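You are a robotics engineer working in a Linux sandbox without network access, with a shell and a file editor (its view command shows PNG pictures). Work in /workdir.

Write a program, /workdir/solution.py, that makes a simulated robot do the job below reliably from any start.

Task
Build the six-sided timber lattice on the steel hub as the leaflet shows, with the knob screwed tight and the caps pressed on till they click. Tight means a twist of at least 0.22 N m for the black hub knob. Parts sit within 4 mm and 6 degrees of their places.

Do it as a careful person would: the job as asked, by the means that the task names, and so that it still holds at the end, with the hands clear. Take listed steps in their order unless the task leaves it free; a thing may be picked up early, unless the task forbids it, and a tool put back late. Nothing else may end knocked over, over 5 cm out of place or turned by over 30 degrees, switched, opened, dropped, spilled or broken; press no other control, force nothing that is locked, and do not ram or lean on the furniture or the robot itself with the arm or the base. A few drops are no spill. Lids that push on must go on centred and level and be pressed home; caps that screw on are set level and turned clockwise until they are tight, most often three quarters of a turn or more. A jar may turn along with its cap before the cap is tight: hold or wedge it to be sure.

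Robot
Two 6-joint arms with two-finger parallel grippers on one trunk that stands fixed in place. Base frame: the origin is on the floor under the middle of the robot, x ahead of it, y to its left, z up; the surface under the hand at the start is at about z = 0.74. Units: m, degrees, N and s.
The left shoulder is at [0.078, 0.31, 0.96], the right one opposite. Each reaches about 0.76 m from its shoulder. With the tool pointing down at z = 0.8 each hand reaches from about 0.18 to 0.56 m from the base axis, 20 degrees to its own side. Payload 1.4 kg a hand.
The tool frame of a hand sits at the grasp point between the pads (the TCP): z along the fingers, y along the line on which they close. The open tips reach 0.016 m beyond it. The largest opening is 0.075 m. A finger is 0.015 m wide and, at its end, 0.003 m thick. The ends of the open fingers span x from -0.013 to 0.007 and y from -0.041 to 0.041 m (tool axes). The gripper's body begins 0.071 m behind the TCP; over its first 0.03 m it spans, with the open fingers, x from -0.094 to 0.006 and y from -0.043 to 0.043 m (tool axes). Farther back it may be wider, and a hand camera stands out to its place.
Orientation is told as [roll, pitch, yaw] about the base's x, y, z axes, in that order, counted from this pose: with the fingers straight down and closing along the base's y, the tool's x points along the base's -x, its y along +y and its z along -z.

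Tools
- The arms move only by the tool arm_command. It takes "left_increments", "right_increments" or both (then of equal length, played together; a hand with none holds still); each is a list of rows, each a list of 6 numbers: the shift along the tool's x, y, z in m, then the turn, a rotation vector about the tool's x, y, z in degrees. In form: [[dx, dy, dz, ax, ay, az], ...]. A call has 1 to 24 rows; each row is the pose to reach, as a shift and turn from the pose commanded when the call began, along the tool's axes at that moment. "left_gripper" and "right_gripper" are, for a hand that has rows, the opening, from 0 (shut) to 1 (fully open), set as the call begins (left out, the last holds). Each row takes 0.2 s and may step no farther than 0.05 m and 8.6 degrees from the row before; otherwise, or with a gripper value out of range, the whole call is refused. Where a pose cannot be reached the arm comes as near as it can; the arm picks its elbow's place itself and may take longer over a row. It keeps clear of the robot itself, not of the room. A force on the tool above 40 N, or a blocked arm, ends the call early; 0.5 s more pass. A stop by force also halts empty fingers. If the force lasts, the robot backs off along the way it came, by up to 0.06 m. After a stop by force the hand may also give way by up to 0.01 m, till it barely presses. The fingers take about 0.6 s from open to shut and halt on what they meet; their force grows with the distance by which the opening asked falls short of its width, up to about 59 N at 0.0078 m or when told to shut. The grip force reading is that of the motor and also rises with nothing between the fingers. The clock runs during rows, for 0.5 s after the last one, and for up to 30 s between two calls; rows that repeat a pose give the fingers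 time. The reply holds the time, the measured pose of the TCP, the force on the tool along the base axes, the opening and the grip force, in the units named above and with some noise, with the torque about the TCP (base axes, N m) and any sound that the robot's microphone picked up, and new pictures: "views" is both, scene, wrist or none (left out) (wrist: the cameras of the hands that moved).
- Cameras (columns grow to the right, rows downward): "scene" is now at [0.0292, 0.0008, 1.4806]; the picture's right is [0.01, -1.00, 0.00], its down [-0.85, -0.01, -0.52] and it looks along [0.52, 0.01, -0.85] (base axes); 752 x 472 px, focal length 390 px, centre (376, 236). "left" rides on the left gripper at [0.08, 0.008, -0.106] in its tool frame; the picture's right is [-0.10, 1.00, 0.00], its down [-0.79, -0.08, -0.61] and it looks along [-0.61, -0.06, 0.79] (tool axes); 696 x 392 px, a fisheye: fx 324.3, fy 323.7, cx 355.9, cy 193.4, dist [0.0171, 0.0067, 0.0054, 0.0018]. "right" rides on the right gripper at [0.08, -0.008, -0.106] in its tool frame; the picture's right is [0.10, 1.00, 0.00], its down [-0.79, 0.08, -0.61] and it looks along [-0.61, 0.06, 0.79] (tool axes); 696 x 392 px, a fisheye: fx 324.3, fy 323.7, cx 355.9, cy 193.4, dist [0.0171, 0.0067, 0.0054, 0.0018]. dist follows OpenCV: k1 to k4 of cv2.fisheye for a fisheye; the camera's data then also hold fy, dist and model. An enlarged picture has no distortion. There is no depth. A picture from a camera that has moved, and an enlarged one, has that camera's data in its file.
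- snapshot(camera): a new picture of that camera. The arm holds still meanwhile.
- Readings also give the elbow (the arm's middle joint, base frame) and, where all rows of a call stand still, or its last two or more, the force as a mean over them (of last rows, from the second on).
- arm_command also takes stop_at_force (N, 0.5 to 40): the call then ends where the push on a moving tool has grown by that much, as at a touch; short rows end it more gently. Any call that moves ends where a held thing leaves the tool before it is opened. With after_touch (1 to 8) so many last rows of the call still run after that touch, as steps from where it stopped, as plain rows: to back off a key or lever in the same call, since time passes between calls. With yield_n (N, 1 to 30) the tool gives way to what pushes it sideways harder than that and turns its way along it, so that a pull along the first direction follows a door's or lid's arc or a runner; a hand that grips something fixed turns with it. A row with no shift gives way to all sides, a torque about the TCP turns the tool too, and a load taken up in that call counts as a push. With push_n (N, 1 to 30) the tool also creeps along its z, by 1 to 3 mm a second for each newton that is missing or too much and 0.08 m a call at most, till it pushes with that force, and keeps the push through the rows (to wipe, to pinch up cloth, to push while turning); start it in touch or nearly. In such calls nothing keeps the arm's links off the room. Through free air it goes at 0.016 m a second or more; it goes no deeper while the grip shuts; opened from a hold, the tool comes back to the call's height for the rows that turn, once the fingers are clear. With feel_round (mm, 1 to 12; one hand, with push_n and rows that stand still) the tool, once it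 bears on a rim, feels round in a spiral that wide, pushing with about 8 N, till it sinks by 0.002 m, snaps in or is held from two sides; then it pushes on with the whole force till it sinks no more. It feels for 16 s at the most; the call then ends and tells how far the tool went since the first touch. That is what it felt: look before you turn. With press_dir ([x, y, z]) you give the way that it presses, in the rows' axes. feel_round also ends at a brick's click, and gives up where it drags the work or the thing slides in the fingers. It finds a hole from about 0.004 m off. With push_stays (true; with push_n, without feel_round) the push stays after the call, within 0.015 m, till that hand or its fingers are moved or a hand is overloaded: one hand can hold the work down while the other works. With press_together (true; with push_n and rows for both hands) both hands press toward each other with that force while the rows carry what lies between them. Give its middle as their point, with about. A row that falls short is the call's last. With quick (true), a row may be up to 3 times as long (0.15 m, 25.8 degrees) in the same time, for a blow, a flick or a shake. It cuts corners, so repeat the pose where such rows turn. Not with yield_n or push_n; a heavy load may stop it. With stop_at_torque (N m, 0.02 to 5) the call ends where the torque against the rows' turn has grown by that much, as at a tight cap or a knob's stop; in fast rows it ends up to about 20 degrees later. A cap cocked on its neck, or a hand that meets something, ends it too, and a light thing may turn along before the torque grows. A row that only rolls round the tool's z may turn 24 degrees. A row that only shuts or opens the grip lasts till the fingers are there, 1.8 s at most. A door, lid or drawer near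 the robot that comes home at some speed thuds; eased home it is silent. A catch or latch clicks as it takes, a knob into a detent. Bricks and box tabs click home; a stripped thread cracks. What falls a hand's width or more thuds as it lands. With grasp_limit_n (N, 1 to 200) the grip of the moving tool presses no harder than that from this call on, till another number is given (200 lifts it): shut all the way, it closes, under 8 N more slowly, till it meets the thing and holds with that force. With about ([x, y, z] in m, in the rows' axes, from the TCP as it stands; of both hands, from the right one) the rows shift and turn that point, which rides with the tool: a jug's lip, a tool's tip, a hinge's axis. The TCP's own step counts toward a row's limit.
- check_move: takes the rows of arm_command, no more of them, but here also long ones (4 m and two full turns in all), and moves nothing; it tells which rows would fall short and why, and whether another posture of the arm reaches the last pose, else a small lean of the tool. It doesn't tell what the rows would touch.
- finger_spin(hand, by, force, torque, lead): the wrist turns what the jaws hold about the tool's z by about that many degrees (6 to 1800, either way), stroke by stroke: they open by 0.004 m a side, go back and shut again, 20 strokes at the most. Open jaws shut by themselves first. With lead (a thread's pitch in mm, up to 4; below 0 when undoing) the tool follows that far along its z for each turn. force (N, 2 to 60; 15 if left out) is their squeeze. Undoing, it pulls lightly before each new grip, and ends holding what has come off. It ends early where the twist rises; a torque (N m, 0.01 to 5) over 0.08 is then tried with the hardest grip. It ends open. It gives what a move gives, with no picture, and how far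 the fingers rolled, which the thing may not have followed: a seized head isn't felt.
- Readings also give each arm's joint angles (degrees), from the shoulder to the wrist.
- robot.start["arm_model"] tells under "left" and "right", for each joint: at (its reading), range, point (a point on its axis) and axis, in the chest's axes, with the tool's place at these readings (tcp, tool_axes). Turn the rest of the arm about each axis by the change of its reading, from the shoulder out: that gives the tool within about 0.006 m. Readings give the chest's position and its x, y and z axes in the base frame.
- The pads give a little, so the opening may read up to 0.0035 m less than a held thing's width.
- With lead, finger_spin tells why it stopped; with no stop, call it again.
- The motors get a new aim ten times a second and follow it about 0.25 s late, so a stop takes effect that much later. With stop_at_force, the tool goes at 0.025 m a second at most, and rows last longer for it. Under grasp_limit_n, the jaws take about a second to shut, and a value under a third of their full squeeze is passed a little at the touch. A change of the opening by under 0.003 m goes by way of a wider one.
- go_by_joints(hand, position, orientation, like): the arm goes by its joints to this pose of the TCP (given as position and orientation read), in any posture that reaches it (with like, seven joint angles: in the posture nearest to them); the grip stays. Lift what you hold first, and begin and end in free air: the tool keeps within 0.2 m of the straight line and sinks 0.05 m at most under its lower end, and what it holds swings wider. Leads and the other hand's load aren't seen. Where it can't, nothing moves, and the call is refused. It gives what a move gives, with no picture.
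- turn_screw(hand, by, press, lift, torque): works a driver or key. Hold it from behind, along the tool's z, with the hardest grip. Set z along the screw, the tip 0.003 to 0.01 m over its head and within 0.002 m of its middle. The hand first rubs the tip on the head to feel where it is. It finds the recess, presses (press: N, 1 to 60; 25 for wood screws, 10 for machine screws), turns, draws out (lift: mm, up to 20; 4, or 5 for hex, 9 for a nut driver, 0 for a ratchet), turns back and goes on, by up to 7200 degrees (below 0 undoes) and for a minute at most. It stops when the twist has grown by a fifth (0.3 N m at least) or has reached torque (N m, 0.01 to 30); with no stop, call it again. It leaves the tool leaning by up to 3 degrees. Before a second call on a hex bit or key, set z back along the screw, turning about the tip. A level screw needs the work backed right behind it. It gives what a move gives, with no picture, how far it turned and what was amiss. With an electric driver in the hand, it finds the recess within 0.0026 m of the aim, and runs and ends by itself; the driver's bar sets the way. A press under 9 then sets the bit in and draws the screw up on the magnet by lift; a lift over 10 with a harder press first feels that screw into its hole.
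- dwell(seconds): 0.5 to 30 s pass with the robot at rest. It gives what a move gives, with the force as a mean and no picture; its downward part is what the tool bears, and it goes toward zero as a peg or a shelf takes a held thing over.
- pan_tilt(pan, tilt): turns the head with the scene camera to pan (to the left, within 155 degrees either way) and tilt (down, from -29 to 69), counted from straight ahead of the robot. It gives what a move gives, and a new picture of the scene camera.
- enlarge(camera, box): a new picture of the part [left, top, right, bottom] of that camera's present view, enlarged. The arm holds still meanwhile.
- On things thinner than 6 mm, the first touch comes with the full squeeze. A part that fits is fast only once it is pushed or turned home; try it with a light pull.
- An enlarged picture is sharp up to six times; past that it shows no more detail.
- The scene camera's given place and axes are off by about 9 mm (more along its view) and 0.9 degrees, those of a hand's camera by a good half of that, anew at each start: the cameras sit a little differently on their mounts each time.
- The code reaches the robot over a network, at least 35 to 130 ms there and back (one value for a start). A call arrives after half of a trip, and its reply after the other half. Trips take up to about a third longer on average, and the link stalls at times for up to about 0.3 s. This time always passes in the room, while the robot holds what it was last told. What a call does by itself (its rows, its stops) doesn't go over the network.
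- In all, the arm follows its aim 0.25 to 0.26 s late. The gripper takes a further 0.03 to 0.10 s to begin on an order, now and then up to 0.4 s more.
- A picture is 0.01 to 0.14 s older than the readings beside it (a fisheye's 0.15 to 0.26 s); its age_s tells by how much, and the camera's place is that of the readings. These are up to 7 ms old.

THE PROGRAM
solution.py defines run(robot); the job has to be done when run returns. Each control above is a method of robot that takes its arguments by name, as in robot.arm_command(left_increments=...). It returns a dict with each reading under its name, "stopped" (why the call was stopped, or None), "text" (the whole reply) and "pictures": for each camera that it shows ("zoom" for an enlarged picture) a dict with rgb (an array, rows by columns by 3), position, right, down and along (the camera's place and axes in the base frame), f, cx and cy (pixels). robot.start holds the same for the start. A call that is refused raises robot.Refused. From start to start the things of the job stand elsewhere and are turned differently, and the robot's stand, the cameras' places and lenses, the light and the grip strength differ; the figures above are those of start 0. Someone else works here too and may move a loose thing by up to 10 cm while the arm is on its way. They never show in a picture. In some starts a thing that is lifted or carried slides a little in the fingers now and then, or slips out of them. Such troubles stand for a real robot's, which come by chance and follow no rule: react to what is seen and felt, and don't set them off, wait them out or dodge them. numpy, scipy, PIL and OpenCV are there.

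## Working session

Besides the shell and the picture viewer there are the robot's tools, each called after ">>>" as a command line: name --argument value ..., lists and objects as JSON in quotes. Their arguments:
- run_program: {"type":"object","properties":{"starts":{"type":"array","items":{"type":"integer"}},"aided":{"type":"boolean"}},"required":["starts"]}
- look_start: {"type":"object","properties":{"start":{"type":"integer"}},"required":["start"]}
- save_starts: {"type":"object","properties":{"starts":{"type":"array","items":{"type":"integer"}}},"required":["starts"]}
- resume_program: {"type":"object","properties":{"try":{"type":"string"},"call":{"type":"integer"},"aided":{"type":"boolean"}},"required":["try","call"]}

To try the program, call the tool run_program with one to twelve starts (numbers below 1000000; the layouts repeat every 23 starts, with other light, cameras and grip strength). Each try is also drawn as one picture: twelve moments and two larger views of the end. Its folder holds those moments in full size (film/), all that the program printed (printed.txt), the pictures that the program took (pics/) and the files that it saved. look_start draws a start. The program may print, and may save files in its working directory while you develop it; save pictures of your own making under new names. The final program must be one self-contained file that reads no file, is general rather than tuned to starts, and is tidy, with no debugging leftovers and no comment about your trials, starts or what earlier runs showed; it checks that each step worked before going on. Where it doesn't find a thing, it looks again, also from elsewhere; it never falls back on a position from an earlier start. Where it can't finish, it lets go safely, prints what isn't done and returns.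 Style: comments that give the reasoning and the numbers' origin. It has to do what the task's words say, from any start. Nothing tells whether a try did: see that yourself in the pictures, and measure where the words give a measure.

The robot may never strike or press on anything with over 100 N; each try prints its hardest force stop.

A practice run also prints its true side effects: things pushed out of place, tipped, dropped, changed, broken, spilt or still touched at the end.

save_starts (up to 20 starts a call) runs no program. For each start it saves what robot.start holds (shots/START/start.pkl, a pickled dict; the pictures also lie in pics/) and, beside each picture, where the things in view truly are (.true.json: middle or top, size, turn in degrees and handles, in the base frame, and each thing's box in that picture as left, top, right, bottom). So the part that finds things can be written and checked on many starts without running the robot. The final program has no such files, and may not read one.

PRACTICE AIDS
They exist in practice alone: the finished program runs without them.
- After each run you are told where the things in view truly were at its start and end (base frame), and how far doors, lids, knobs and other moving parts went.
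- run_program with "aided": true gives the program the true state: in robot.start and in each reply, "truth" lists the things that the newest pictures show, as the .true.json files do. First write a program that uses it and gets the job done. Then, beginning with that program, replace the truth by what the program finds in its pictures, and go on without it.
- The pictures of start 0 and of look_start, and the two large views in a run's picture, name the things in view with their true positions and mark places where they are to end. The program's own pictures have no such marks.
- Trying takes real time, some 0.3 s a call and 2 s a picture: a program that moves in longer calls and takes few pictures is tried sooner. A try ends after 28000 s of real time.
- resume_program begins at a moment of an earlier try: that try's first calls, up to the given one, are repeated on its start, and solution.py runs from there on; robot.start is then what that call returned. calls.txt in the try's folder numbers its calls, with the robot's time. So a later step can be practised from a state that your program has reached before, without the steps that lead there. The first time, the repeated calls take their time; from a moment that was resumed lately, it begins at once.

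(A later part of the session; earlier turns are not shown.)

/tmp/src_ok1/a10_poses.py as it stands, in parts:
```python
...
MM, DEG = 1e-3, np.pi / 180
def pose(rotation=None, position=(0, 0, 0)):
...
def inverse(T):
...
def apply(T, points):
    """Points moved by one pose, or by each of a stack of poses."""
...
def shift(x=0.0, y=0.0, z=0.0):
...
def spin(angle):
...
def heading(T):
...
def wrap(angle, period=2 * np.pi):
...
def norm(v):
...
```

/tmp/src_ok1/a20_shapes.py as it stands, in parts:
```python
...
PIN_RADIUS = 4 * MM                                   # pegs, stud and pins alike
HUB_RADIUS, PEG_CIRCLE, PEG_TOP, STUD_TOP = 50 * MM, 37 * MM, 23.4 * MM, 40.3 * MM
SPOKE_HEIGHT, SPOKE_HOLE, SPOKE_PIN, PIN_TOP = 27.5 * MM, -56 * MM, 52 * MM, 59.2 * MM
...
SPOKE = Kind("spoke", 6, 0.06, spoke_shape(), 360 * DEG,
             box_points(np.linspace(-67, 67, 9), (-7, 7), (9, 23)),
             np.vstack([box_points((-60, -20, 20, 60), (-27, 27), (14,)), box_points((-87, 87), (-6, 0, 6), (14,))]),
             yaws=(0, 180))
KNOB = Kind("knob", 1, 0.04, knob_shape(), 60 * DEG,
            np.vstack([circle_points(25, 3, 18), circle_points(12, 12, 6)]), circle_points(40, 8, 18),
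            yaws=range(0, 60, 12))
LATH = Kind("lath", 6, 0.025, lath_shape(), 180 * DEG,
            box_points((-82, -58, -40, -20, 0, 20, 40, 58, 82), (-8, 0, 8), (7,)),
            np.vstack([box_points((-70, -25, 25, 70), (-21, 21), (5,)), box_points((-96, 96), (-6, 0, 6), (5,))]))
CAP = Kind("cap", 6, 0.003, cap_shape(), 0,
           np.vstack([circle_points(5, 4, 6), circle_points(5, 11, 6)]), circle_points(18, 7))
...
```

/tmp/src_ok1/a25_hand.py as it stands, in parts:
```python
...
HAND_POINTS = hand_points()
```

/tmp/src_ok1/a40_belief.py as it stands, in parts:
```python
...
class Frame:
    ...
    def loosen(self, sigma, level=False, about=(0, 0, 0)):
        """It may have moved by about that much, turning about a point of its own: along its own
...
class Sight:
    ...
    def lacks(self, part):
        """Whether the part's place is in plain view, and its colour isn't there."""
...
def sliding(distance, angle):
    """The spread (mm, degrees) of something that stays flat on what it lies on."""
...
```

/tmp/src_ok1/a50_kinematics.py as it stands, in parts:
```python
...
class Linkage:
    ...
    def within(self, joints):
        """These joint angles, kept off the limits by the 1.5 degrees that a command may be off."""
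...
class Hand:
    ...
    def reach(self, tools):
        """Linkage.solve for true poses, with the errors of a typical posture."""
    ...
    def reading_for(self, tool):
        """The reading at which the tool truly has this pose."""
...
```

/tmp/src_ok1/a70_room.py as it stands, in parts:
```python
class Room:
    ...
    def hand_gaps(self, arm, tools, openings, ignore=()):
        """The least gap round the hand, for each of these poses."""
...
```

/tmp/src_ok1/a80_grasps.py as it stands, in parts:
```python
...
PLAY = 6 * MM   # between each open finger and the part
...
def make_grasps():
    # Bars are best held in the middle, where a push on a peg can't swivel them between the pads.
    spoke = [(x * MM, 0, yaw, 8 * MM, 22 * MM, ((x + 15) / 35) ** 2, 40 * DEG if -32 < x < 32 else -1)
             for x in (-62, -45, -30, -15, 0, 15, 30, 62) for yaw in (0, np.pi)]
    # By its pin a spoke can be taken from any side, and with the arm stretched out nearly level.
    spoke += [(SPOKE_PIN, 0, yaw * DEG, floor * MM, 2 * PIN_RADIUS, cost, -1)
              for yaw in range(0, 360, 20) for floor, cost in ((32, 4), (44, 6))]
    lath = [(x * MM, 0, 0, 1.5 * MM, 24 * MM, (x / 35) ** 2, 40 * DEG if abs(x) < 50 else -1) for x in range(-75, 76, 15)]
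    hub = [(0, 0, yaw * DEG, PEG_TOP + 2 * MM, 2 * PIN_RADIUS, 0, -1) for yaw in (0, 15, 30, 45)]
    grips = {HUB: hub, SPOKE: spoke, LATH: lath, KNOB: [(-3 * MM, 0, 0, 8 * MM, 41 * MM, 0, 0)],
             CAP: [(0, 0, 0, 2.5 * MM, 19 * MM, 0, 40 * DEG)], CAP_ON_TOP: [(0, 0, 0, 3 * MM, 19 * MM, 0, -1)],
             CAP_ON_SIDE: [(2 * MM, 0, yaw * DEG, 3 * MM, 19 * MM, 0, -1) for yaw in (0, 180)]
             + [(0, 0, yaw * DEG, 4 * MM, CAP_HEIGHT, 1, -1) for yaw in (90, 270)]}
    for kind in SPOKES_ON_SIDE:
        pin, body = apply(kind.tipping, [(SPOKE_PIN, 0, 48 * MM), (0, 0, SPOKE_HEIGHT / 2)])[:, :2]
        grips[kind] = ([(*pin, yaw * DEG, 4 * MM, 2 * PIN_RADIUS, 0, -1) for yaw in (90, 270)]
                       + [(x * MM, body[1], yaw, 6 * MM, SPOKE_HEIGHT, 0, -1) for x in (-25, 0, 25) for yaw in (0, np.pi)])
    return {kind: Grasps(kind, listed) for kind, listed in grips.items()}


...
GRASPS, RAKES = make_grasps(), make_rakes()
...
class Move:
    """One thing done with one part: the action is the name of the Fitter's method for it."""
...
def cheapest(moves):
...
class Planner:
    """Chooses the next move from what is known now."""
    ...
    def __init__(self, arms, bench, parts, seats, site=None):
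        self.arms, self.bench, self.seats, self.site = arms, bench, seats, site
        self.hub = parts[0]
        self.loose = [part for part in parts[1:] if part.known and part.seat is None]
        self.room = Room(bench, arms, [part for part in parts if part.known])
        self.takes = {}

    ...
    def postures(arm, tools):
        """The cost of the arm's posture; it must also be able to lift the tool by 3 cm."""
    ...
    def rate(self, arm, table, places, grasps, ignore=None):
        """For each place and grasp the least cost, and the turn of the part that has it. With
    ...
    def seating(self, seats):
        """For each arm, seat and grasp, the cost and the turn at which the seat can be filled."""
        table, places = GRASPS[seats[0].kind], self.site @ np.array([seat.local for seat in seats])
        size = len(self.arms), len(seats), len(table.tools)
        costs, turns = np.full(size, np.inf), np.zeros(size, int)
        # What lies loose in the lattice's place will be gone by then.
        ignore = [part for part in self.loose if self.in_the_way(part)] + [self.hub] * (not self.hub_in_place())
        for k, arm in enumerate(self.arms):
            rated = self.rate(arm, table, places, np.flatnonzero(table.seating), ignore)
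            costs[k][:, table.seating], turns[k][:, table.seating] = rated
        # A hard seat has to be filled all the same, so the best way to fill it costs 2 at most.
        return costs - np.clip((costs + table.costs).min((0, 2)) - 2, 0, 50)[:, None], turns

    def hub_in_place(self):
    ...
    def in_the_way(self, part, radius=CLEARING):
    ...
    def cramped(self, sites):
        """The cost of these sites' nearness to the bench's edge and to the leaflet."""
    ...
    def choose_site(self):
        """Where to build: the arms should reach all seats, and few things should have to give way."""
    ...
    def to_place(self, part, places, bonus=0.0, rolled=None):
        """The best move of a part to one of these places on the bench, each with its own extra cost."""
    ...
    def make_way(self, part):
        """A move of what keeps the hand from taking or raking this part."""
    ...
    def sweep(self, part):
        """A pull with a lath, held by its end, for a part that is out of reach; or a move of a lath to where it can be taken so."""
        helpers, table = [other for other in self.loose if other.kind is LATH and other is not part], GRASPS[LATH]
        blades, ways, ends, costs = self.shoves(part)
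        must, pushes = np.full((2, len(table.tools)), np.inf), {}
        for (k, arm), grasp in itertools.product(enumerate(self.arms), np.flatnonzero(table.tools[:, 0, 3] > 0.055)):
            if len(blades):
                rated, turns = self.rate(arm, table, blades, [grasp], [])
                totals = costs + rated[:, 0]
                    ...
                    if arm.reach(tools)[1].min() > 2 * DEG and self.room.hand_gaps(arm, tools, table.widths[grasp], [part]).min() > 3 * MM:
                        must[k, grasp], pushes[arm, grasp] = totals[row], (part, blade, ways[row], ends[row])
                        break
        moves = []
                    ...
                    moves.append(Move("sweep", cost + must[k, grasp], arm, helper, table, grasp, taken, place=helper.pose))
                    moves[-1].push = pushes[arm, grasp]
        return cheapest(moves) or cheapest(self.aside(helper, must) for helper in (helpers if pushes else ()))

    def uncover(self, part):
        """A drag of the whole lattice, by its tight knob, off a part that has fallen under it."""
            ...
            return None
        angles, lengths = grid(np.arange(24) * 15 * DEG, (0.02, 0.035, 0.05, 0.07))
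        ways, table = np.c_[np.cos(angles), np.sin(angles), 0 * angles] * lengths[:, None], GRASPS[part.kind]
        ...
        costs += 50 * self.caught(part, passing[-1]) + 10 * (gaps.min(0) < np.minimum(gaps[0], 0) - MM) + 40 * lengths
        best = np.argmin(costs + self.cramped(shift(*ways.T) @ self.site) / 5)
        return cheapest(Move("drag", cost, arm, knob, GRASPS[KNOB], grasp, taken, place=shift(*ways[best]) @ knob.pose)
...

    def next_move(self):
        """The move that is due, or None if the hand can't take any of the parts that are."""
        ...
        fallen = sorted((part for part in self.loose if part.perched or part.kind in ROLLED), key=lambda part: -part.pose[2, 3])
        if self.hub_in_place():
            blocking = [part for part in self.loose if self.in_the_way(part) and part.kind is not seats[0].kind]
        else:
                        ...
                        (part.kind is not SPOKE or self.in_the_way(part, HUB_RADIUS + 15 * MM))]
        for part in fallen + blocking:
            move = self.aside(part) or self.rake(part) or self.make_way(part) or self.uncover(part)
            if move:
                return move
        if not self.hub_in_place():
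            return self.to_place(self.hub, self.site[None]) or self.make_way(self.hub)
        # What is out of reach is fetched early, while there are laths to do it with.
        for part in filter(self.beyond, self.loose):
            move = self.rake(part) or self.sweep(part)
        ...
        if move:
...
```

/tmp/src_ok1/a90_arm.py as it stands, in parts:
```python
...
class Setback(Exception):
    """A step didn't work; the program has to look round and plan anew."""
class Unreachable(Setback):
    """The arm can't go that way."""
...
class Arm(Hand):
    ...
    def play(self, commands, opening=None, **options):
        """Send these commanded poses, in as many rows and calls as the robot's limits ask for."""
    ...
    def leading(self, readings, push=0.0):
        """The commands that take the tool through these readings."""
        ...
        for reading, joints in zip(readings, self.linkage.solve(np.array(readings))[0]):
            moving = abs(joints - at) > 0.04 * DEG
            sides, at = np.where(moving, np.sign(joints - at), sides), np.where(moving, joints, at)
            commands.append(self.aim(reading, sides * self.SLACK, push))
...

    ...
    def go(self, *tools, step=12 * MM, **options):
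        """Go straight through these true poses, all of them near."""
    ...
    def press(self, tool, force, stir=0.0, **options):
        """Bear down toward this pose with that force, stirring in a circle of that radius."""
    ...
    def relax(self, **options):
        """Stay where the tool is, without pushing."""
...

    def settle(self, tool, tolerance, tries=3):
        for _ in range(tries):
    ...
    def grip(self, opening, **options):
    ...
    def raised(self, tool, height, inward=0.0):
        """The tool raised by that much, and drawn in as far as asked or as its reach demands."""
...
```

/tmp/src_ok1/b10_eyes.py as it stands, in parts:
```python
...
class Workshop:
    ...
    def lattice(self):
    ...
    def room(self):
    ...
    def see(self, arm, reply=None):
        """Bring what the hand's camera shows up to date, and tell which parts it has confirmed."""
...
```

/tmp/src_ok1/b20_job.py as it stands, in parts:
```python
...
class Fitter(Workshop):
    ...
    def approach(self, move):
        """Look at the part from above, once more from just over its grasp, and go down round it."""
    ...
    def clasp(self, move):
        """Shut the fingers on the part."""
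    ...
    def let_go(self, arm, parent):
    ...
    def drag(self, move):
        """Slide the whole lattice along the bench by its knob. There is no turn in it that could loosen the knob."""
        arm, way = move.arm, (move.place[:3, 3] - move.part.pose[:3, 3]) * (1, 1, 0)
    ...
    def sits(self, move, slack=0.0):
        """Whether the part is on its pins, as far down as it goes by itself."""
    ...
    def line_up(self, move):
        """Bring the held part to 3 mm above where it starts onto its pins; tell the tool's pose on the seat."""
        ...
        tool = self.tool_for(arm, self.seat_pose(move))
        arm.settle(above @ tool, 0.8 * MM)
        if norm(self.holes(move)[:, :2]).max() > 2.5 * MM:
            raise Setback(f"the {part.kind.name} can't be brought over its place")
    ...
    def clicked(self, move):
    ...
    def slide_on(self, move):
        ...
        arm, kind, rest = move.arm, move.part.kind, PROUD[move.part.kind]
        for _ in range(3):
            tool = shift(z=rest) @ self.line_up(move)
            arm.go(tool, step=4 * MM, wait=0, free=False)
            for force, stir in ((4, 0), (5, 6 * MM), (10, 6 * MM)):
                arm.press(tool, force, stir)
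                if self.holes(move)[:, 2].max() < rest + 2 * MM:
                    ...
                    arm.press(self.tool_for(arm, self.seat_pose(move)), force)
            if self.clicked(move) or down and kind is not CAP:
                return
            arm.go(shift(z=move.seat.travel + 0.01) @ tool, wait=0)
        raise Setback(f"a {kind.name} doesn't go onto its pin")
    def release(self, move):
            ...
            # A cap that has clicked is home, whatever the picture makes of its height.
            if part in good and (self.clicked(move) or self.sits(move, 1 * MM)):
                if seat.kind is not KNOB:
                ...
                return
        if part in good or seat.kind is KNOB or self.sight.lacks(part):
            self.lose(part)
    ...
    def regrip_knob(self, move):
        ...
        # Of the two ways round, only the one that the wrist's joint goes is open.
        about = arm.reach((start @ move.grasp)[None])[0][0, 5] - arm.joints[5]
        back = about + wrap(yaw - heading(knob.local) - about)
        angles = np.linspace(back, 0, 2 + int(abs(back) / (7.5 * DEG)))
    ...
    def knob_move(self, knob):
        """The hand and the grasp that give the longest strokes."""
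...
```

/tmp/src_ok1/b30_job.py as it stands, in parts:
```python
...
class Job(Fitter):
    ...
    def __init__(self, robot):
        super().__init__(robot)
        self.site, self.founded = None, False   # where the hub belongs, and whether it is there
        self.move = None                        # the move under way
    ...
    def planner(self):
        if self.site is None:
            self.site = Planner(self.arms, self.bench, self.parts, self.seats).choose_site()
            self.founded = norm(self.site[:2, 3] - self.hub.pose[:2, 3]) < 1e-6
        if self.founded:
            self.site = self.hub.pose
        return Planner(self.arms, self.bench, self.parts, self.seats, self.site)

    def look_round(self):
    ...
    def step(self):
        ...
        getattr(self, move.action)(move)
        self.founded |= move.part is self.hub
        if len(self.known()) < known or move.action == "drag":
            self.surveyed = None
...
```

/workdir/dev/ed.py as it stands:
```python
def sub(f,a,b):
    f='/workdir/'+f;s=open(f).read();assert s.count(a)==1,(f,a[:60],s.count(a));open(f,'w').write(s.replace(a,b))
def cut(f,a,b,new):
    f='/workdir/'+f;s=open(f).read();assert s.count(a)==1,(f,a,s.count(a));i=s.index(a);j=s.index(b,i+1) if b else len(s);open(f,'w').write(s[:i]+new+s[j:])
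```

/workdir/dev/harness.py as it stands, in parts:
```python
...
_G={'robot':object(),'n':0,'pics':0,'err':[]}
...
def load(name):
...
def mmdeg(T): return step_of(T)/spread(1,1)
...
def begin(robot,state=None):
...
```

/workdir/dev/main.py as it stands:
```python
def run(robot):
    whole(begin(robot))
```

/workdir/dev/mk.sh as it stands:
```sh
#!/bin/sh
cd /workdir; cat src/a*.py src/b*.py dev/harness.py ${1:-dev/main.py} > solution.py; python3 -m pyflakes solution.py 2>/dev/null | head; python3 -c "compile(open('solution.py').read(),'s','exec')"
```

```bash
cd /workdir; grep -n "^[A-Z_, ]* = " src/a20_shapes.py | cut -c1-170; PYTHONPATH=$PYTHONPATH:dev python3 - <<'E'
from ed import *
f='src/b20_job.py'
sub(f,"        about = arm.reach((start @ move.grasp)[None])[0][0, 5] - arm.joints[5]\n",
"        about = -arm.linkage.signs[5] * (arm.reach((start @ move.grasp)[None])[0][0, 5] - arm.joints[5])\n")
sub(f,"        arm.settle(above @ tool, 0.8 * MM)\n","        arm.settle(above @ tool, 0.8 * MM, 3)\n        arm.settle(above @ tool, 1.8 * MM, 4)\n")
sub(f,'''        for _ in range(3):
            tool = shift(z=rest) @ self.line_up(move)
            arm.go(tool, step=4 * MM, wait=0, free=False)
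            for force, stir in ((4, 0), (5, 6 * MM), (10, 6 * MM)):
''','''        for again in (False, True, True):
            tool = shift(z=rest) @ self.line_up(move)
            arm.go(tool, step=4 * MM, wait=0, free=False)
            for force, stir in ((4, 0), (5, 6 * MM), (10, 6 * MM))[again:]:
''')
sub(f,'''            if self.clicked(move) or down and kind is not CAP:
                return
''','''            arm.relax()   # a cap may pop off again as the arm eases
            if self.clicked(move) or down and kind is not CAP:
                return
''')
sub(f,"(self.clicked(move) or self.sits(move, 1 * MM)):","(self.clicked(move) or seat.kind is not CAP and self.sits(move, 1 * MM)):")
sub(f,"if part in good or seat.kind is KNOB or self.sight.lacks(part):","if part in good or seat.kind is KNOB or self.sight.lacks(part) or \"pop\" in self.heard:")
sub(f,'"""Slide the whole lattice along the bench by its knob. There is no turn in it that could loosen the knob."""','"""Slide the whole lattice along the bench, with no turn that could loosen the knob."""')
f='src/a90_arm.py'
sub(f,"    def settle(self, tool, tolerance, tries=3):","    def settle(self, tool, tolerance, tries):")
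sub(f,'''            moving = abs(joints - at) > 0.04 * DEG
''','''            if abs(joints - self.linkage.within(joints)).max() > 8 * DEG:
                raise Unreachable(f"a joint of the {self.name} arm is at its end")
            moving = abs(joints - at) > 0.04 * DEG
''')
f='src/a80_grasps.py'
sub(f,"                    moves[-1].push = pushes[arm, grasp]\n","                    blade, way, end = pushes[arm, grasp]\n                    moves[-1].push = part, blade @ inverse(LATH.turns[taken]), way, end\n")
sub(f,"totals[row], (part, blade, ways[row], ends[row])","totals[row], (blade, ways[row], ends[row])")
sub(f,'''    hub = [(0, 0, yaw * DEG, PEG_TOP + 2 * MM, 2 * PIN_RADIUS, 0, -1) for yaw in (0, 15, 30, 45)]
''','''    hub = [(0, 0, yaw * DEG, floor + 2 * MM, 2 * PIN_RADIUS, cost, -1)
           for yaw in (0, 15, 30, 45) for floor, cost in ((PEG_TOP, 0), (SPOKE_HEIGHT, 3))]
''')
cut(f,'''    def uncover(self, part):''','''        angles, lengths = grid''','''    def drag(self, way):
        """A slide of the whole lattice along the bench, by its knob or else by the stud."""
        handle = next(seat.part for seat in self.seats if seat.kind is KNOB) or self.hub
        table, place, moves = GRASPS[handle.kind], shift(*way) @ handle.pose, []
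        for arm, taken in itertools.product(self.arms, range(len(handle.kind.turns))):
            tools = np.array([handle.pose, place])[:, None] @ handle.kind.turns[taken] @ table.tools
            costs = self.postures(arm, tools).sum(0) + table.costs
            costs[self.room.hand_gaps(arm, tools[0], table.widths + 2 * PLAY, [handle]) < 0] = np.inf
            if np.isfinite(costs.min()):
                moves.append(Move("drag", costs.min(), arm, handle, table, costs.argmin(), taken, place=place))
        return cheapest(moves)

    def uncover(self, part):
        """A drag of the lattice off a part that has fallen under it."""
        if self.bare or not self.in_the_way(part):
            return None
''')
cut(f,'''        best = np.argmin(costs + self.cramped(shift(*ways.T)''','''    def next_move''','''        return self.drag(ways[np.argmin(costs + self.cramped(shift(*ways.T) @ self.site) / 5)])

''')
sub(f,"        self.hub = parts[0]\n","        self.hub, self.bare = parts[0], not any(seat.part for seat in seats)\n")
cut(f,'''        if self.hub_in_place():
            blocking =''','''        for part in fallen + blocking''','''        blocking = [part for part in self.loose if self.in_the_way(part)]
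        # Parts that are due can go straight to their seats, if only the hub gets to its place.
        if self.hub_in_place():
            blocking = [part for part in blocking if part.kind is not seats[0].kind]
        elif self.bare:
            blocking = [part for part in blocking if part.kind is not SPOKE or self.in_the_way(part, HUB_RADIUS + 15 * MM)]
''')
sub(f,'''        if not self.hub_in_place():
            return self.to_place(self.hub, self.site[None]) or self.make_way(self.hub)
''','''        if not self.hub_in_place():
            move = self.to_place(self.hub, self.site[None]) if self.bare else self.drag((self.site - self.hub.pose)[:2, 3])
            return move or self.make_way(self.hub)
''')
sub(f,"        ignore = [part for part in self.loose if self.in_the_way(part)] + [self.hub] * (not self.hub_in_place())\n",
"        ignore = [part for part in self.room.things if (self.in_the_way(part) if part in self.loose else not self.hub_in_place())]\n")
f='src/b30_job.py'
sub(f,'''        if self.founded:
            self.site = self.hub.pose
        return Planner(self.arms, self.bench, self.parts, self.seats, self.site)
''','''        # A hub that has slid by a little stays there; one that has been pushed away has to go back.
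        back = (self.site - self.hub.pose)[:2, 3]
        site = shift(*back * (norm(back) > 0.015)) @ self.hub.pose if self.founded else self.site
        return Planner(self.arms, self.bench, self.parts, self.seats, site)
''')
sub(f,"        self.founded |= move.part is self.hub\n","        if move.part is self.hub or move.action == \"drag\":\n            self.site, self.founded = self.hub.pose, True\n")
sub(f,"# where the hub belongs, and whether it is there","# where the hub belongs, and whether it has been there")
E
grep -n "settle(" src/*.py; sed -n 25,50p src/b30_job.py
```

```text
9:    SPACING = 2 * MM
129:TABLE = 0.74
130:PIN_RADIUS = 4 * MM                                   # pegs, stud and pins alike
131:HUB_RADIUS, PEG_CIRCLE, PEG_TOP, STUD_TOP = 50 * MM, 37 * MM, 23.4 * MM, 40.3 * MM
132:SPOKE_HEIGHT, SPOKE_HOLE, SPOKE_PIN, PIN_TOP = 27.5 * MM, -56 * MM, 52 * MM, 59.2 * MM
133:LATH_HEIGHT, LATH_HOLE, LATH_END, LATH_SIDE = 10.6 * MM, 72.5 * MM, 86.4 * MM, 12 * MM
134:CAP_HEIGHT, CAP_SEAT = 14.8 * MM, 51 * MM             # the latter: a cap's rim over the bench
135:KNOB_HEIGHT = 24 * MM
136:SPOKE_CIRCLE = PEG_CIRCLE - SPOKE_HOLE                # the mounted spokes' middles
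137:PIN_CIRCLE = SPOKE_CIRCLE + SPOKE_PIN
138:LATTICE_RADIUS = 165 * MM
264:HUB = Kind("hub", 1, 0.65, hub_shape(), 60 * DEG,
267:SPOKE = Kind("spoke", 6, 0.06, spoke_shape(), 360 * DEG,
271:KNOB = Kind("knob", 1, 0.04, knob_shape(), 60 * DEG,
274:LATH = Kind("lath", 6, 0.025, lath_shape(), 180 * DEG,
277:CAP = Kind("cap", 6, 0.003, cap_shape(), 0,
279:KINDS = HUB, SPOKE, KNOB, LATH, CAP
280:CAP_ON_SIDE, CAP_ON_TOP = CAP.tipped(90 * Y, 360 * DEG, range(0, 360, 30)), CAP.tipped(180 * Y, 0, (0,))
281:SPOKES_ON_SIDE = [SPOKE.tipped(angle * X, 360 * DEG, (0, 180)) for angle in (-90, 90)]
282:HOLES = {SPOKE: [SPOKE_HOLE * X], KNOB: [0 * X], LATH: [LATH_HOLE * X, -LATH_HOLE * X], CAP: [0 * X]}
src/a90_arm.py:109:    def settle(self, tool, tolerance, tries):
src/b20_job.py:38:        if arm.settle(tool, 1.5 * MM, 2) > 4 * MM:
src/b20_job.py:188:        arm.settle(above @ tool, 0.8 * MM, 3)
src/b20_job.py:189:        arm.settle(above @ tool, 1.8 * MM, 4)
src/b20_job.py:308:        arm.settle(self.hub.pose @ flat(0, 0, heading(knob.local), knob.local[2, 3]) @ move.grasp, 1.5 * MM, 2)
        # A hub that has slid by a little stays there; one that has been pushed away has to go back.
        back = (self.site - self.hub.pose)[:2, 3]
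        site = shift(*back * (norm(back) > 0.015)) @ self.hub.pose if self.founded else self.site
        return Planner(self.arms, self.bench, self.parts, self.seats, site)

    def look_round(self):
        puzzles = self.survey()
        for arm in self.arms:
            if not arm.calibrated:
                self.calibrate(arm)
                self.park(arm)
        self.search(puzzles)
        if not self.hub.known:
            raise Setback("the hub isn't found")
        if len(self.lattice()) == 1 and self.site is not None and norm(self.hub.pose[:2, 3] - self.site[:2, 3]) > 0.02:
            self.site = None
        self.surveyed = self.due()

    def step(self):
        """Make the next move."""
        knob = next(seat.part for seat in self.seats if seat.kind is KNOB)
        self.move = move = self.knob_move(knob) if knob and not self.tight else self.planner().next_move()
        if move is None:
            raise Setback(f"no part for step {self.due()} can be taken")
        known = len(self.known())
        getattr(self, move.action)(move)
```

```bash
cd /workdir; PYTHONPATH=$PYTHONPATH:dev python3 - <<'E'
from ed import *
f='src/b30_job.py'
sub(f,'''        if move.part is self.hub or move.action == "drag":
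            self.site, self.founded = self.hub.pose, True
''','''        self.founded |= move.part is self.hub
''')
sub(f,'''        if move is None:
            raise Setback(''','''        if move is None or move.action == "drag":   # then the lattice stays wherever it is afterwards
            self.site = None
        if move is None:
            raise Setback(''')
sub(f,'''            self.site = Planner(self.arms, self.bench, self.parts, self.seats).choose_site()
''','''            planner = Planner(self.arms, self.bench, self.parts, self.seats)
            self.site = planner.choose_site() if planner.bare else self.hub.pose
''')
E
ls runs/026_start33/state_4*; cat > dev/m1.py <<'E'
def run(robot):
    job=begin(robot,'/workdir/runs/026_start33/state_470.pkl');L,R=job.arms
    pl=job.planner();table=GRASPS[SPOKE];best=(1e9,)
    sp=max([p for p in job.lattice() if p.kind is SPOKE],key=lambda p:p.pose[1,3])
    gs=np.flatnonzero(table.widths<.01);c,t=pl.rate(L,table,sp.pose[None],gs,[sp])
    for g,cc in zip(gs,c[0]):
        pts=apply(sp.pose@table.tools[g],HAND_POINTS[:,:3]);d=norm(pts[pts[:,2]>.81,:2]-job.hub.pose[:2,3]).min()
        if np.isfinite(cc): best=min(best,(cc-200*min(d,.16),g,d))
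    print(best)
    m=Move('x',0,L,sp,table,best[1],0);job.approach(m);L.grip(0);print('pin',L.opening)
    job.park=lambda a:None
    knob=job.parts[7];opts=[]
    for k in range(6):
        m=Move('x',0,R,knob,GRASPS[KNOB],0,k);r=R.reach(np.array([knob.pose@spin(a*DEG)@m.grasp for a in (-20,0,30)]))[1].min()
        d=norm(apply(knob.pose@m.grasp,HAND_POINTS[:,:3])[:,None]-apply(L.pose,HAND_POINTS[:,:3])).min()
        if r>5*DEG: opts.append((d,k,m))
    print([o[:2] for o in opts]);m=max(opts)[2];job.approach(m);R.grip(0);R.relax();print('knob',R.opening)
    T0=knob.pose;out=[]
    for seq in (np.arange(1,25),np.arange(23,-10,-1),np.arange(-8,12)):
        out=[]
        for a in seq:
            R.play(R.leading([R.reading_for(T0@spin(a*DEG)@m.grasp)]));out.append((a,round(wrap(heading(R.pose@inverse(m.grasp))-heading(T0))/DEG,1),int(R.torque[2]*100)))
            if R.torque[2]>.5: break
        print(' '.join('%d/%.1f:%d'%o for o in out));job.see(R);print('hub',mmdeg(job.hub.pose)[[0,1,5]])
    R.grip(.06);L.grip(.03)
E
sh dev/mk.sh dev/m1.py
```

```text
runs/026_start33/state_40.pkl
runs/026_start33/state_470.pkl
runs/026_start33/state_489.pkl
```

>>> resume_program --try "026_start33" --call 470

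```text
start 33: the program ran to its end; ended at 1230 s after 94 calls; force stops 0; side effects: none; picture: runs/027_start33/film.png
truly, at the start (base frame, m): steel hub middle [0.517, 0.082, 0.76], turned 87.0 degrees; dark spoke middle [0.291, 0.262, 0.77], turned -85.0 degrees; dark spoke middle [0.372, 0.303, 0.77], turned 103.0 degrees; dark spoke middle [0.504, 0.494, 0.77], turned -27.0 degrees; dark spoke middle [0.719, 0.432, 0.77], turned 91.0 degrees; dark spoke middle [0.497, 0.301, 0.77], turned 29.0 degrees; dark spoke middle [0.637, 0.248, 0.77], turned 83.0 degrees; pale lath middle [0.389, -0.047, 0.745], turned 71.0 degrees; pale lath middle [0.315, -0.256, 0.745], turned 98.0 degrees; pale lath middle [0.579, -0.125, 0.745], turned -64.0 degrees; pale lath middle [0.309, 0.016, 0.745], turned 88.0 degrees; pale lath middle [0.47, -0.289, 0.745], turned -144.0 degrees; pale lath middle [0.67, -0.327, 0.745], turned 117.0 degrees; orange pin cap middle [0.371, 0.155, 0.748], turned -110.0 degrees; orange pin cap middle [0.456, 0.181, 0.748], turned -157.0 degrees; orange pin cap middle [0.345, 0.458, 0.748], turned 111.0 degrees
truly, at the end (base frame, m): steel hub middle [0.38, -0.066, 0.761], turned 40.0 degrees; dark spoke middle [0.31, -0.127, 0.77], turned -138.0 degrees; dark spoke middle [0.363, 0.026, 0.77], turned 100.0 degrees; dark spoke middle [0.292, -0.036, 0.77], turned 162.0 degrees; dark spoke middle [0.467, -0.098, 0.77], turned -20.0 degrees; dark spoke middle [0.45, -0.005, 0.77], turned 42.0 degrees; dark spoke middle [0.398, -0.157, 0.77], turned -78.0 degrees; pale lath middle [0.496, -0.49, 0.745], turned -17.0 degrees; pale lath middle [0.325, -0.412, 0.745], turned -15.0 degrees; pale lath middle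 [0.336, -0.492, 0.745], turned -34.0 degrees; pale lath middle [0.47, -0.289, 0.745], turned -144.0 degrees; pale lath middle [0.64, -0.344, 0.745], turned 140.0 degrees; orange pin cap middle [0.371, 0.155, 0.748], turned -110.0 degrees; orange pin cap middle [0.456, 0.181, 0.748], turned -157.0 degrees; orange pin cap middle [0.345, 0.458, 0.748], turned 111.0 degrees; orange pin cap middle [0.606, 0.022, 0.748], turned 85.0 degrees
(np.float64(-27.949831099889224), np.int64(323), np.float64(0.14050852269432462))
pin 0.0068
[(np.float64(0.0873670514942728), 1), (np.float64(0.0612416433327907), 2), (np.float64(0.051687724344996015), 3)]
knob 0.0409
1/0.1:-17 2/0.8:-25 3/1.3:-33 4/2.3:-32 5/3.3:-24 6/4.6:-28 7/5.6:-18 8/6.9:-21 9/7.9:-18 10/9.2:-20 11/10.2:-15 12/11.2:-15 13/12.5:-9 14/13.3:-13 15/14.5:-12 16/15.3:-12 17/16.6:-12 18/17.6:-7 19/18.5:-9 20/19.4:-6 21/20.9:-10 22/21.4:-2 23/22.9:-11 24/23.9:-5
hub [377.7 -59.9 -19.6]
23/22.7:7 22/22.6:9 21/21.4:2 20/20.4:3 19/19.3:10 18/18.7:6 17/17.6:4 16/17.0:6 15/15.5:5 14/14.7:3 13/13.6:5 12/12.3:8 11/11.8:7 10/10.8:11 9/9.7:9 8/8.7:9 7/7.6:11 6/6.7:10 5/5.8:14 4/4.9:7 3/3.7:5 2/2.6:16 1/1.6:2 0/0.8:0 -1/-0.2:12 -2/-1.3:16 -3/-2.2:8 -4/-3.1:15 -5/-4.1:15 -6/-5.4:16 -7/-6.1:16 -8/-6.5:25 -9/-7.6:12
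hub [378.0 -60.2 -19.5]
-8/-7.5:6 -7/-7.3:-8 -6/-6.7:-17 -5/-5.8:-16 -4/-4.6:-14 -3/-3.2:-12 -2/-2.6:-17 -1/-1.5:-14 0/-0.5:-15 1/0.7:-15 2/2.1:-15 3/2.6:-15 4/3.8:-10 5/5.0:-13 6/5.7:-10 7/6.8:-13 8/7.9:-18 9/8.9:-15 10/10.0:-12 11/10.8:-11
hub [378.2 -60.1 -18.3]
```

```bash
cd /workdir; for s in 23 24 25 26 27 28 29 30 31 32 33 34; do f=runs/026_start$s/log.txt; echo $s $(grep "ROUND step 3" $f | head -1 | sed 's/.*skews//') $(grep "ROUND step 4" $f | head -1 | sed 's/.*skews//') $(grep "ROUND step None" $f | head -1 | sed 's/.*skews//') $(grep "knob z" $f | tail -1 | sed 's/.*twist//; s/F.*//' | awk '{print $1,$(NF-3),$(NF-2),$(NF-1),$NF}'); done; sed -n 140,215p src/a20_shapes.py; grep -n "strip\|crack" /workdir/runs/*/log.txt /workdir/runs/*/printed.txt | head
```

```text
23 [-0.6 -0.8 -0.9 -0.7 -0.6 -0.5] [0.7 0.8 0.6 0.8 1.3 1.2] [1.4 1.1 1.0 1.3 1.5 1.6] 0.33 14 28 33 42]
24 [-0.8 -0.8 -0.8 -0.8 -1.0 -0.7] [0.4 0.2 0.3 0.7 1.1 0.6] [0.7 0.8 0.6 1.2 0.7 1.0] 0.35 26 29 37 44]
25 [-0.9 -0.6 -0.8 -0.7 -0.9 -0.9] [0.9 1.0 0.8 1.1 0.9 1.0] [1.5 1.4 1.1 1.1 1.3 1.7] 0.39 15 31 38 50]
26 [-1.0 -1.1 -1.3 -0.7 -1.1 -0.9] [0.7 0.5 0.6 0.9 0.5 0.7] [1.0 1.1 1.1 1.3 1.4 0.9] 0.34 6 11 31 47]
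27 [ 1.5 -0.2 -1.3 -1.0 -0.8 -1.0] [ 1.5 1.0 -0.1 0.1 0.3 0.1] [1.3 1.0 0.5 0.2 0.6 0.8] 0.39 9 15 41 47]
28 [-0.5 -0.8 -1.0 -1.0 -1.2 -0.8] [1.2 0.6 0.6 0.4 0.5 1.0] [1.6 1.1 0.9 0.7 0.9 1.3] 0.32 8 20 42 32]
29 [-0.8 -0.9 -1.1 -1.2 -0.9 -0.5] [0.7 0.9 0.7 1.0 1.5 1.3] [1.7 1.2 1.1 1.2 1.4 1.8] 0.40 33 30 38 51]
30 [-0.8 -0.5 -0.9 -1.2 -1.0 -1.0] [ 1.7 -1.3 -0.8 1.5 1.7 1.6] [1.2 0.3 0.3 0.9 0.5 0.6] 0.35 8 11 12 48]
31 [-0.6 -0.2 -0.9 -0.4 -1.2 -0.7] [1.4 1.3 0.5 0.8 0.6 1.2] [1.8 1.4 1.3 1.1 1.2 1.8] 0.32 24 33 36 37]
32 [-0.5 -0.7 -1.1 -0.4 -1.3 -0.9] [-0.7 -0.9 -0.2 1.4 1.5 1.3] [-0.0 0.3 1.3 1.8 1.5 0.7] 0.32 8 27 40 33]
33 [-0.9 -0.2 -1.1 -0.9 -0.8 -1.3] [-0.6 -0.8 -1.3 -0.7 -0.1 -0.9] [-0.4 -0.3 -0.7 -0.5 -0.2 -0.6] 0.31 28 35 34 38]
34 [-0.6 -0.8 -1.0 -1.1 -0.6 -0.6] [ 0.6 0.3 0.3 -0.1 0.7 1.0] [1.6 0.8 0.2 0.7 0.7 1.0] 0.53 6 6 31 66]

def hub_shape():
    shape, disc, wedge = Shape(), 7.3 * MM, 16.2 * MM
    shape.rod(0, 0, HUB_RADIUS, 0, disc, count=2)
    shape.ring(0, 0, 49.8 * MM, disc, (1, 0), (0, 1), 1, 120)
    shape.toned = False
    shape.rod(0, 0, 9 * MM, disc, PEG_TOP, 0.7)
    shape.ring(0, 0, 9 * MM, PEG_TOP, (1, 0), (0, 1), 1, 28)
    shape.pin(0, 0, PEG_TOP, STUD_TOP, 1 * MM)
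    outline = MM * np.array([(26.7, -1.9, 0), (47.05, -13.65, 0), (47.05, 13.65, 0), (26.7, 1.9, 0)])
    for angle in np.arange(6) * 60 * DEG:
        shape.pin(*apply(spin(angle), PEG_CIRCLE * X)[:2], 12 * MM, PEG_TOP, 1.25 * MM, 0.7, 4)
        corners = apply(spin(angle + 30 * DEG), outline)
        shape.prism(corners[:, :2], disc, wedge)
        for a, b in zip(corners, np.roll(corners, -1, 0)):
            shape.line(a + wedge * UP, b + wedge * UP, UP, unit(np.cross(b - a, UP)))
    return shape.done()


def spoke_shape():
    """A bar, stepped at the hole's end to lie on the hub's disc, with a pin at the other."""
    shape, end, side, top = Shape(), 71 * MM, 11 * MM, SPOKE_HEIGHT
    step, under = -41 * MM, 8.1 * MM
    shape.block(-end, end, side, under, top)
    shape.block(step, end, side, 0, under)
    for way, bottom in ((-1, under), (1, 0)):
        y = way * side
        shape.line((-end, y, top), (end, y, top), UP, way * Y, 1, 50)
        shape.line((step, y, 0), (end, y, 0), -UP, way * Y, 0.5, 35)
        shape.line((-end, y, under), (step, y, under), -UP, way * Y, 0.5, 10)
        shape.line((step, y, 0), (step, y, under), -X, way * Y, 0.5, 3)
        x = way * end
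        shape.line((x, -side, top), (x, side, top), UP, way * X)
        shape.line((x, -side, bottom), (x, side, bottom), -UP, way * X, 0.5)
        for across in (-1, 1):
            shape.line((x, across * side, bottom), (x, across * side, top), way * X, across * Y)
    shape.toned = False
    shape.ring(SPOKE_HOLE, 0, 4.45 * MM, top - 0.5 * MM, (-1, 0.9), (0, 1), 1.2, 24)
    shape.pin(SPOKE_PIN, 0, top, PIN_TOP, 1.6 * MM, 1, 12)
    return shape.done()


def lath_shape():
    """A slat with round corners and a countersunk hole at each end."""
    shape, end, side, corner = Shape(), LATH_END, LATH_SIDE, 5 * MM
    shape.block(corner / 3 - end, end - corner / 3, side, 0, LATH_HEIGHT)
    for z, up, weight in ((LATH_HEIGHT, 1, 1), (0, -1, 0.5)):
        for way in (-1, 1):
            shape.line((corner - end, way * side, z), (end - corner, way * side, z), up * UP, way * Y, weight, 55)
            shape.line((way * end, corner - side, z), (way * end, side - corner, z), up * UP, way * X, weight)
        for quarter, (x, y) in enumerate(((1, 1), (-1, 1), (-1, -1), (1, -1))):
            shape.ring(x * (end - corner), y * (side - corner), corner, z, (1, 0), (0, up), weight, 4,
                       (quarter * np.pi / 2, (quarter + 1) * np.pi / 2))
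    shape.toned = False
    for x in (-LATH_HOLE, LATH_HOLE):
        shape.ring(x, 0, 5.8 * MM, LATH_HEIGHT, (0, 1), (0, 1), 0.6, 24)
        shape.ring(x, 0, 4.5 * MM, LATH_HEIGHT - 1.4 * MM, (-1, 0.9), (-1, 0.9), 1, 24)
    return shape.done()


def cap_shape():
    shape, radius, shoulder = Shape(), 9.5 * MM, 11.4 * MM
    shape.rod(0, 0, radius, 0, shoulder)
    shape.rod(0, 0, 8 * MM, shoulder, CAP_HEIGHT, count=0)
    shape.ring(0, 0, radius, 0, (1, 0), (0, -1), 0.8, 36)
    shape.ring(0, 0, radius, shoulder, (1, 0), (1, 0.45), 0.5, 36)
    shape.ring(0, 0, 8 * MM, CAP_HEIGHT, (1, 0.45), (0, 1), 1, 36)
    shape.toned = False
    shape.ring(0, 0, 4.5 * MM, 0, (0, -1), (0, -1), 1, 24)
    return shape.done()


def knob_shape():
    """A flange, a neck, and a grip with six lobes, one of them along x."""
    shape, radius, flange, under, shoulder = Shape(), 29 * MM, 5 * MM, 14 * MM, 22 * MM
    shape.rod(0, 0, radius, 0, flange, count=1)
```

```bash
cd /workdir; f=$(ls shots/0/pics/*right*.true.json | head -1); python3 -c "
import json;d=json.load(open('$f'));d=d if isinstance(d,list) else d.get('things',d);print(len(d));[print(x) for x in d if 'knob' in str(x) or 'hub' in str(x)]" | cut -c1-400; cat > dev/m1.py <<'E'
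def run(robot):
    job=begin(robot,'/workdir/runs/026_start33/state_470.pkl');knob=job.parts[7]
    m=job.knob_move(knob);A=m.arm
    opts=[Move('x',0,A,knob,GRASPS[KNOB],0,k) for k in range(6)]
    m=max(opts,key=lambda m:A.reach(np.array([knob.pose@spin(a*DEG)@m.grasp for a in (-70,0,30)]))[1].min())
    job.approach(m);A.grip(0);A.relax();T0=knob.pose;A.press(T0@m.grasp,30)
    def tr(n): return [t for t in _G['truth'] if n in t['name']]
    a=0;first=1
    for way,top,n in ((-2,.62,16),(2,9,16),(-2,.7,30)):
        out=[]
        for _ in range(n):
            a+=way
            A.play(A.leading([A.reading_for(T0@spin(x*DEG)@m.grasp) for x in (a-way/2,a)],30),views='wrist')
            if first: print(_G['truth'][:1],tr('knob'));first=0
            k,h,s=tr('knob'),tr('hub'),tr('spoke');g=lambda t:[v for kk,v in t[0].items() if 'turn' in kk][0] if t else None
            out.append('%d/%.1f k%s h%s:%d'%(a,wrap(heading(A.pose@inverse(m.grasp))-heading(T0))/DEG,g(k),g(h),A.torque[2]*100))
            if A.torque[2]>top: break
        print(' | '.join(out),'F',A.force,job.heard)
    A.relax();A.grip(.06)
E
sh dev/mk.sh dev/m1.py
```

```text
16
{'name': 'steel hub', 'centre': [0.461, -0.095, 0.76], 'size': [0.1, 0.1, 0.041], 'yaw': -84.0, 'tilt': 0, 'foot_top_z': [0.74, 0.781], 'box': [330, 153, 410, 225]}
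```

```bash
cd /workdir; sed -i "s/if 'turn' in kk/if 'yaw' in kk/; s/print(_G\['truth'\]\[:1\],tr('knob'))/print(len(_G['truth']),tr('knob'))/" dev/m1.py; sh dev/mk.sh dev/m1.py
```

```text
(no output)
```

>>> resume_program --try "026_start33" --call 470 --aided true

```text
start 33: the program ran to its end; ended at 1203 s after 60 calls; force stops 0; side effects: none; picture: runs/028_start33/film.png
truly, at the start (base frame, m): steel hub middle [0.517, 0.082, 0.76], turned 87.0 degrees; dark spoke middle [0.291, 0.262, 0.77], turned -85.0 degrees; dark spoke middle [0.372, 0.303, 0.77], turned 103.0 degrees; dark spoke middle [0.504, 0.494, 0.77], turned -27.0 degrees; dark spoke middle [0.719, 0.432, 0.77], turned 91.0 degrees; dark spoke middle [0.497, 0.301, 0.77], turned 29.0 degrees; dark spoke middle [0.637, 0.248, 0.77], turned 83.0 degrees; pale lath middle [0.389, -0.047, 0.745], turned 71.0 degrees; pale lath middle [0.315, -0.256, 0.745], turned 98.0 degrees; pale lath middle [0.579, -0.125, 0.745], turned -64.0 degrees; pale lath middle [0.309, 0.016, 0.745], turned 88.0 degrees; pale lath middle [0.47, -0.289, 0.745], turned -144.0 degrees; pale lath middle [0.67, -0.327, 0.745], turned 117.0 degrees; orange pin cap middle [0.371, 0.155, 0.748], turned -110.0 degrees; orange pin cap middle [0.456, 0.181, 0.748], turned -157.0 degrees; orange pin cap middle [0.345, 0.458, 0.748], turned 111.0 degrees
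truly, at the end (base frame, m): steel hub middle [0.376, -0.057, 0.761], turned 31.0 degrees; dark spoke middle [0.298, -0.107, 0.77], turned -147.0 degrees; dark spoke middle [0.374, 0.036, 0.77], turned 91.0 degrees; dark spoke middle [0.294, -0.014, 0.77], turned 153.0 degrees; dark spoke middle [0.458, -0.1, 0.77], turned -27.0 degrees; dark spoke middle [0.455, -0.008, 0.77], turned 33.0 degrees; dark spoke middle [0.379, -0.15, 0.77], turned -88.0 degrees; pale lath middle [0.496, -0.49, 0.745], turned -17.0 degrees; pale lath middle [0.325, -0.412, 0.745], turned -15.0 degrees; pale lath middle [0.347, 0.561, 0.745], turned 16.0 degrees; pale lath middle [0.336, -0.492, 0.745], turned -34.0 degrees; pale lath middle [0.47, -0.289, 0.745], turned -144.0 degrees; pale lath middle [0.64, -0.344, 0.745], turned 140.0 degrees; orange pin cap middle [0.371, 0.155, 0.748], turned -110.0 degrees; orange pin cap middle [0.456, 0.181, 0.748], turned -157.0 degrees; orange pin cap middle [0.345, 0.458, 0.748], turned 111.0 degrees
16 []
-2/-2.7 kNone h39.0:-4 | -4/-3.1 kNone h39.0:19 | -6/-3.7 kNone h39.0:24 | -8/-6.1 kNone h39.0:30 | -10/-9.0 kNone h39.0:14 | -12/-10.1 kNone h39.0:34 | -14/-11.8 kNone h39.0:36 | -16/-13.3 kNone h39.0:38 | -18/-14.9 kNone h39.0:46 | -20/-16.6 kNone h39.0:60 | -22/-18.5 kNone h38.0:52 | -24/-19.9 kNone h38.0:56 | -26/-22.0 kNone h37.0:57 | -28/-24.0 kNone h35.0:52 | -30/-25.4 kNone h35.0:74 F [-1.6  0.8 24.7] 
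-28/-25.3 kNone h35.0:18 | -26/-25.1 kNone h35.0:0 | -24/-24.8 kNone h35.0:-18 | -22/-24.5 kNone h35.0:-39 | -20/-23.8 kNone h36.0:-50 | -18/-21.9 kNone h37.0:-56 | -16/-19.7 kNone h39.0:-54 | -14/-18.4 kNone h40.0:-62 | -12/-16.2 kNone h42.0:-55 | -10/-14.1 kNone h44.0:-59 | -8/-11.8 kNone h45.0:-56 | -6/-9.8 kNone h45.0:-50 | -4/-7.1 kNone h45.0:-43 | -2/-4.7 kNone h45.0:-33 | 0/-1.9 kNone h45.0:-28 | 2/0.5 kNone h45.0:-27 F [ 4.1 -4.2 26.5] 
0/0.0 kNone h45.0:16 | -2/-0.8 kNone h45.0:27 | -4/-2.8 kNone h45.0:21 | -6/-4.0 kNone h45.0:28 | -8/-6.3 kNone h45.0:28 | -10/-7.7 kNone h45.0:38 | -12/-9.1 kNone h45.0:46 | -14/-10.7 kNone h45.0:56 | -16/-12.3 kNone h44.0:53 | -18/-14.0 kNone h44.0:63 | -20/-15.7 kNone h43.0:65 | -22/-18.1 kNone h42.0:59 | -24/-20.1 kNone h40.0:56 | -26/-22.3 kNone h38.0:49 | -28/-24.1 kNone h36.0:60 | -30/-25.7 kNone h35.0:59 | -32/-28.0 kNone h33.0:60 | -34/-29.5 kNone h32.0:71 F [-0.6  0.1 27.1]
```

```bash
cd /workdir; cat > dev/m1.py <<'E'
def run(robot):
    job=begin(robot,'/workdir/runs/026_start33/state_470.pkl');knob=job.parts[7];L,R=job.arms
    def tr(n): return [t for t in _G['truth'] if n in t['name']]
    def passes(A,m,P,plan):
        T0=knob.pose;a=0
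        for way,top,n in plan:
            out=[]
            for k in range(n):
                a+=way
                A.play(A.leading([A.reading_for(T0@spin(x*DEG)@m.grasp) for x in (a-way/2,a)],P),views='wrist' if k%4==0 or k==n-1 else 'none')
                out.append('%.0f%s:%d'%(wrap(heading(A.pose@inverse(m.grasp))-heading(T0))/DEG,'h%d'%tr('hub')[0]['yaw'] if (k%4==0 or k==n-1) and tr('hub') else '',A.torque[2]*100))
                if A.torque[2]>top: break
            print(' '.join(out),'F',A.force,job.heard)
    opts=[Move('x',0,L,knob,GRASPS[KNOB],0,k) for k in range(6)]
    m=max(opts,key=lambda m:L.reach(np.array([knob.pose@spin(a*DEG)@m.grasp for a in (-70,0,30)]))[1].min())
    job.approach(m);job.clasp(m);L.relax();L.press(knob.pose@m.grasp,30)
    passes(L,m,30,((-2,9,14),))
    job.let_go(L,job.hub);job.hub.loosen(sliding(1,3),level=True);knob.loosen(sliding(0,3))
    for p in job.lattice()[1:-1]: p.loosen(sliding(0,1.5),about=SPOKE_HOLE*X)
    job.see(L,L.go(L.raised(L.pose,.07),wait=3,views='wrist'));job.look_round()
    pl=job.planner();table=GRASPS[SPOKE];best=(1e9,)
    sp=max([p for p in job.lattice() if p.kind is SPOKE],key=lambda p:p.pose[1,3])
    gs=np.flatnonzero(table.widths<.01);c,t=pl.rate(L,table,sp.pose[None],gs,[sp])
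    for g,cc in zip(gs,c[0]):
        pts=apply(sp.pose@table.tools[g],HAND_POINTS[:,:3]);d=norm(pts[pts[:,2]>.81,:2]-job.hub.pose[:2,3]).min()
        if np.isfinite(cc): best=min(best,(cc-200*min(d,.16),g,d))
    m=Move('x',0,L,sp,table,best[1],0);job.approach(m);L.grip(0);L.press(L.pose,12)
    job.park=lambda a:None;opts=[]
    for k in range(6):
        m=Move('x',0,R,knob,GRASPS[KNOB],0,k);r=R.reach(np.array([knob.pose@spin(a*DEG)@m.grasp for a in (-20,0,35)]))[1].min()
        d=norm(apply(knob.pose@m.grasp,HAND_POINTS[:,:3])[:,None]-apply(L.pose,HAND_POINTS[:,:3])).min()
        if r>5*DEG: opts.append((d,k,m))
    m=max(opts)[2];job.approach(m);R.grip(0);R.relax();print('knob',R.opening)
    passes(R,m,0,((1.5,9,24),(-1.5,.7,36),(1.5,9,20)))
    R.grip(.06);L.relax();L.grip(.03)
E
sh dev/mk.sh dev/m1.py
```

```text
(no output)
```

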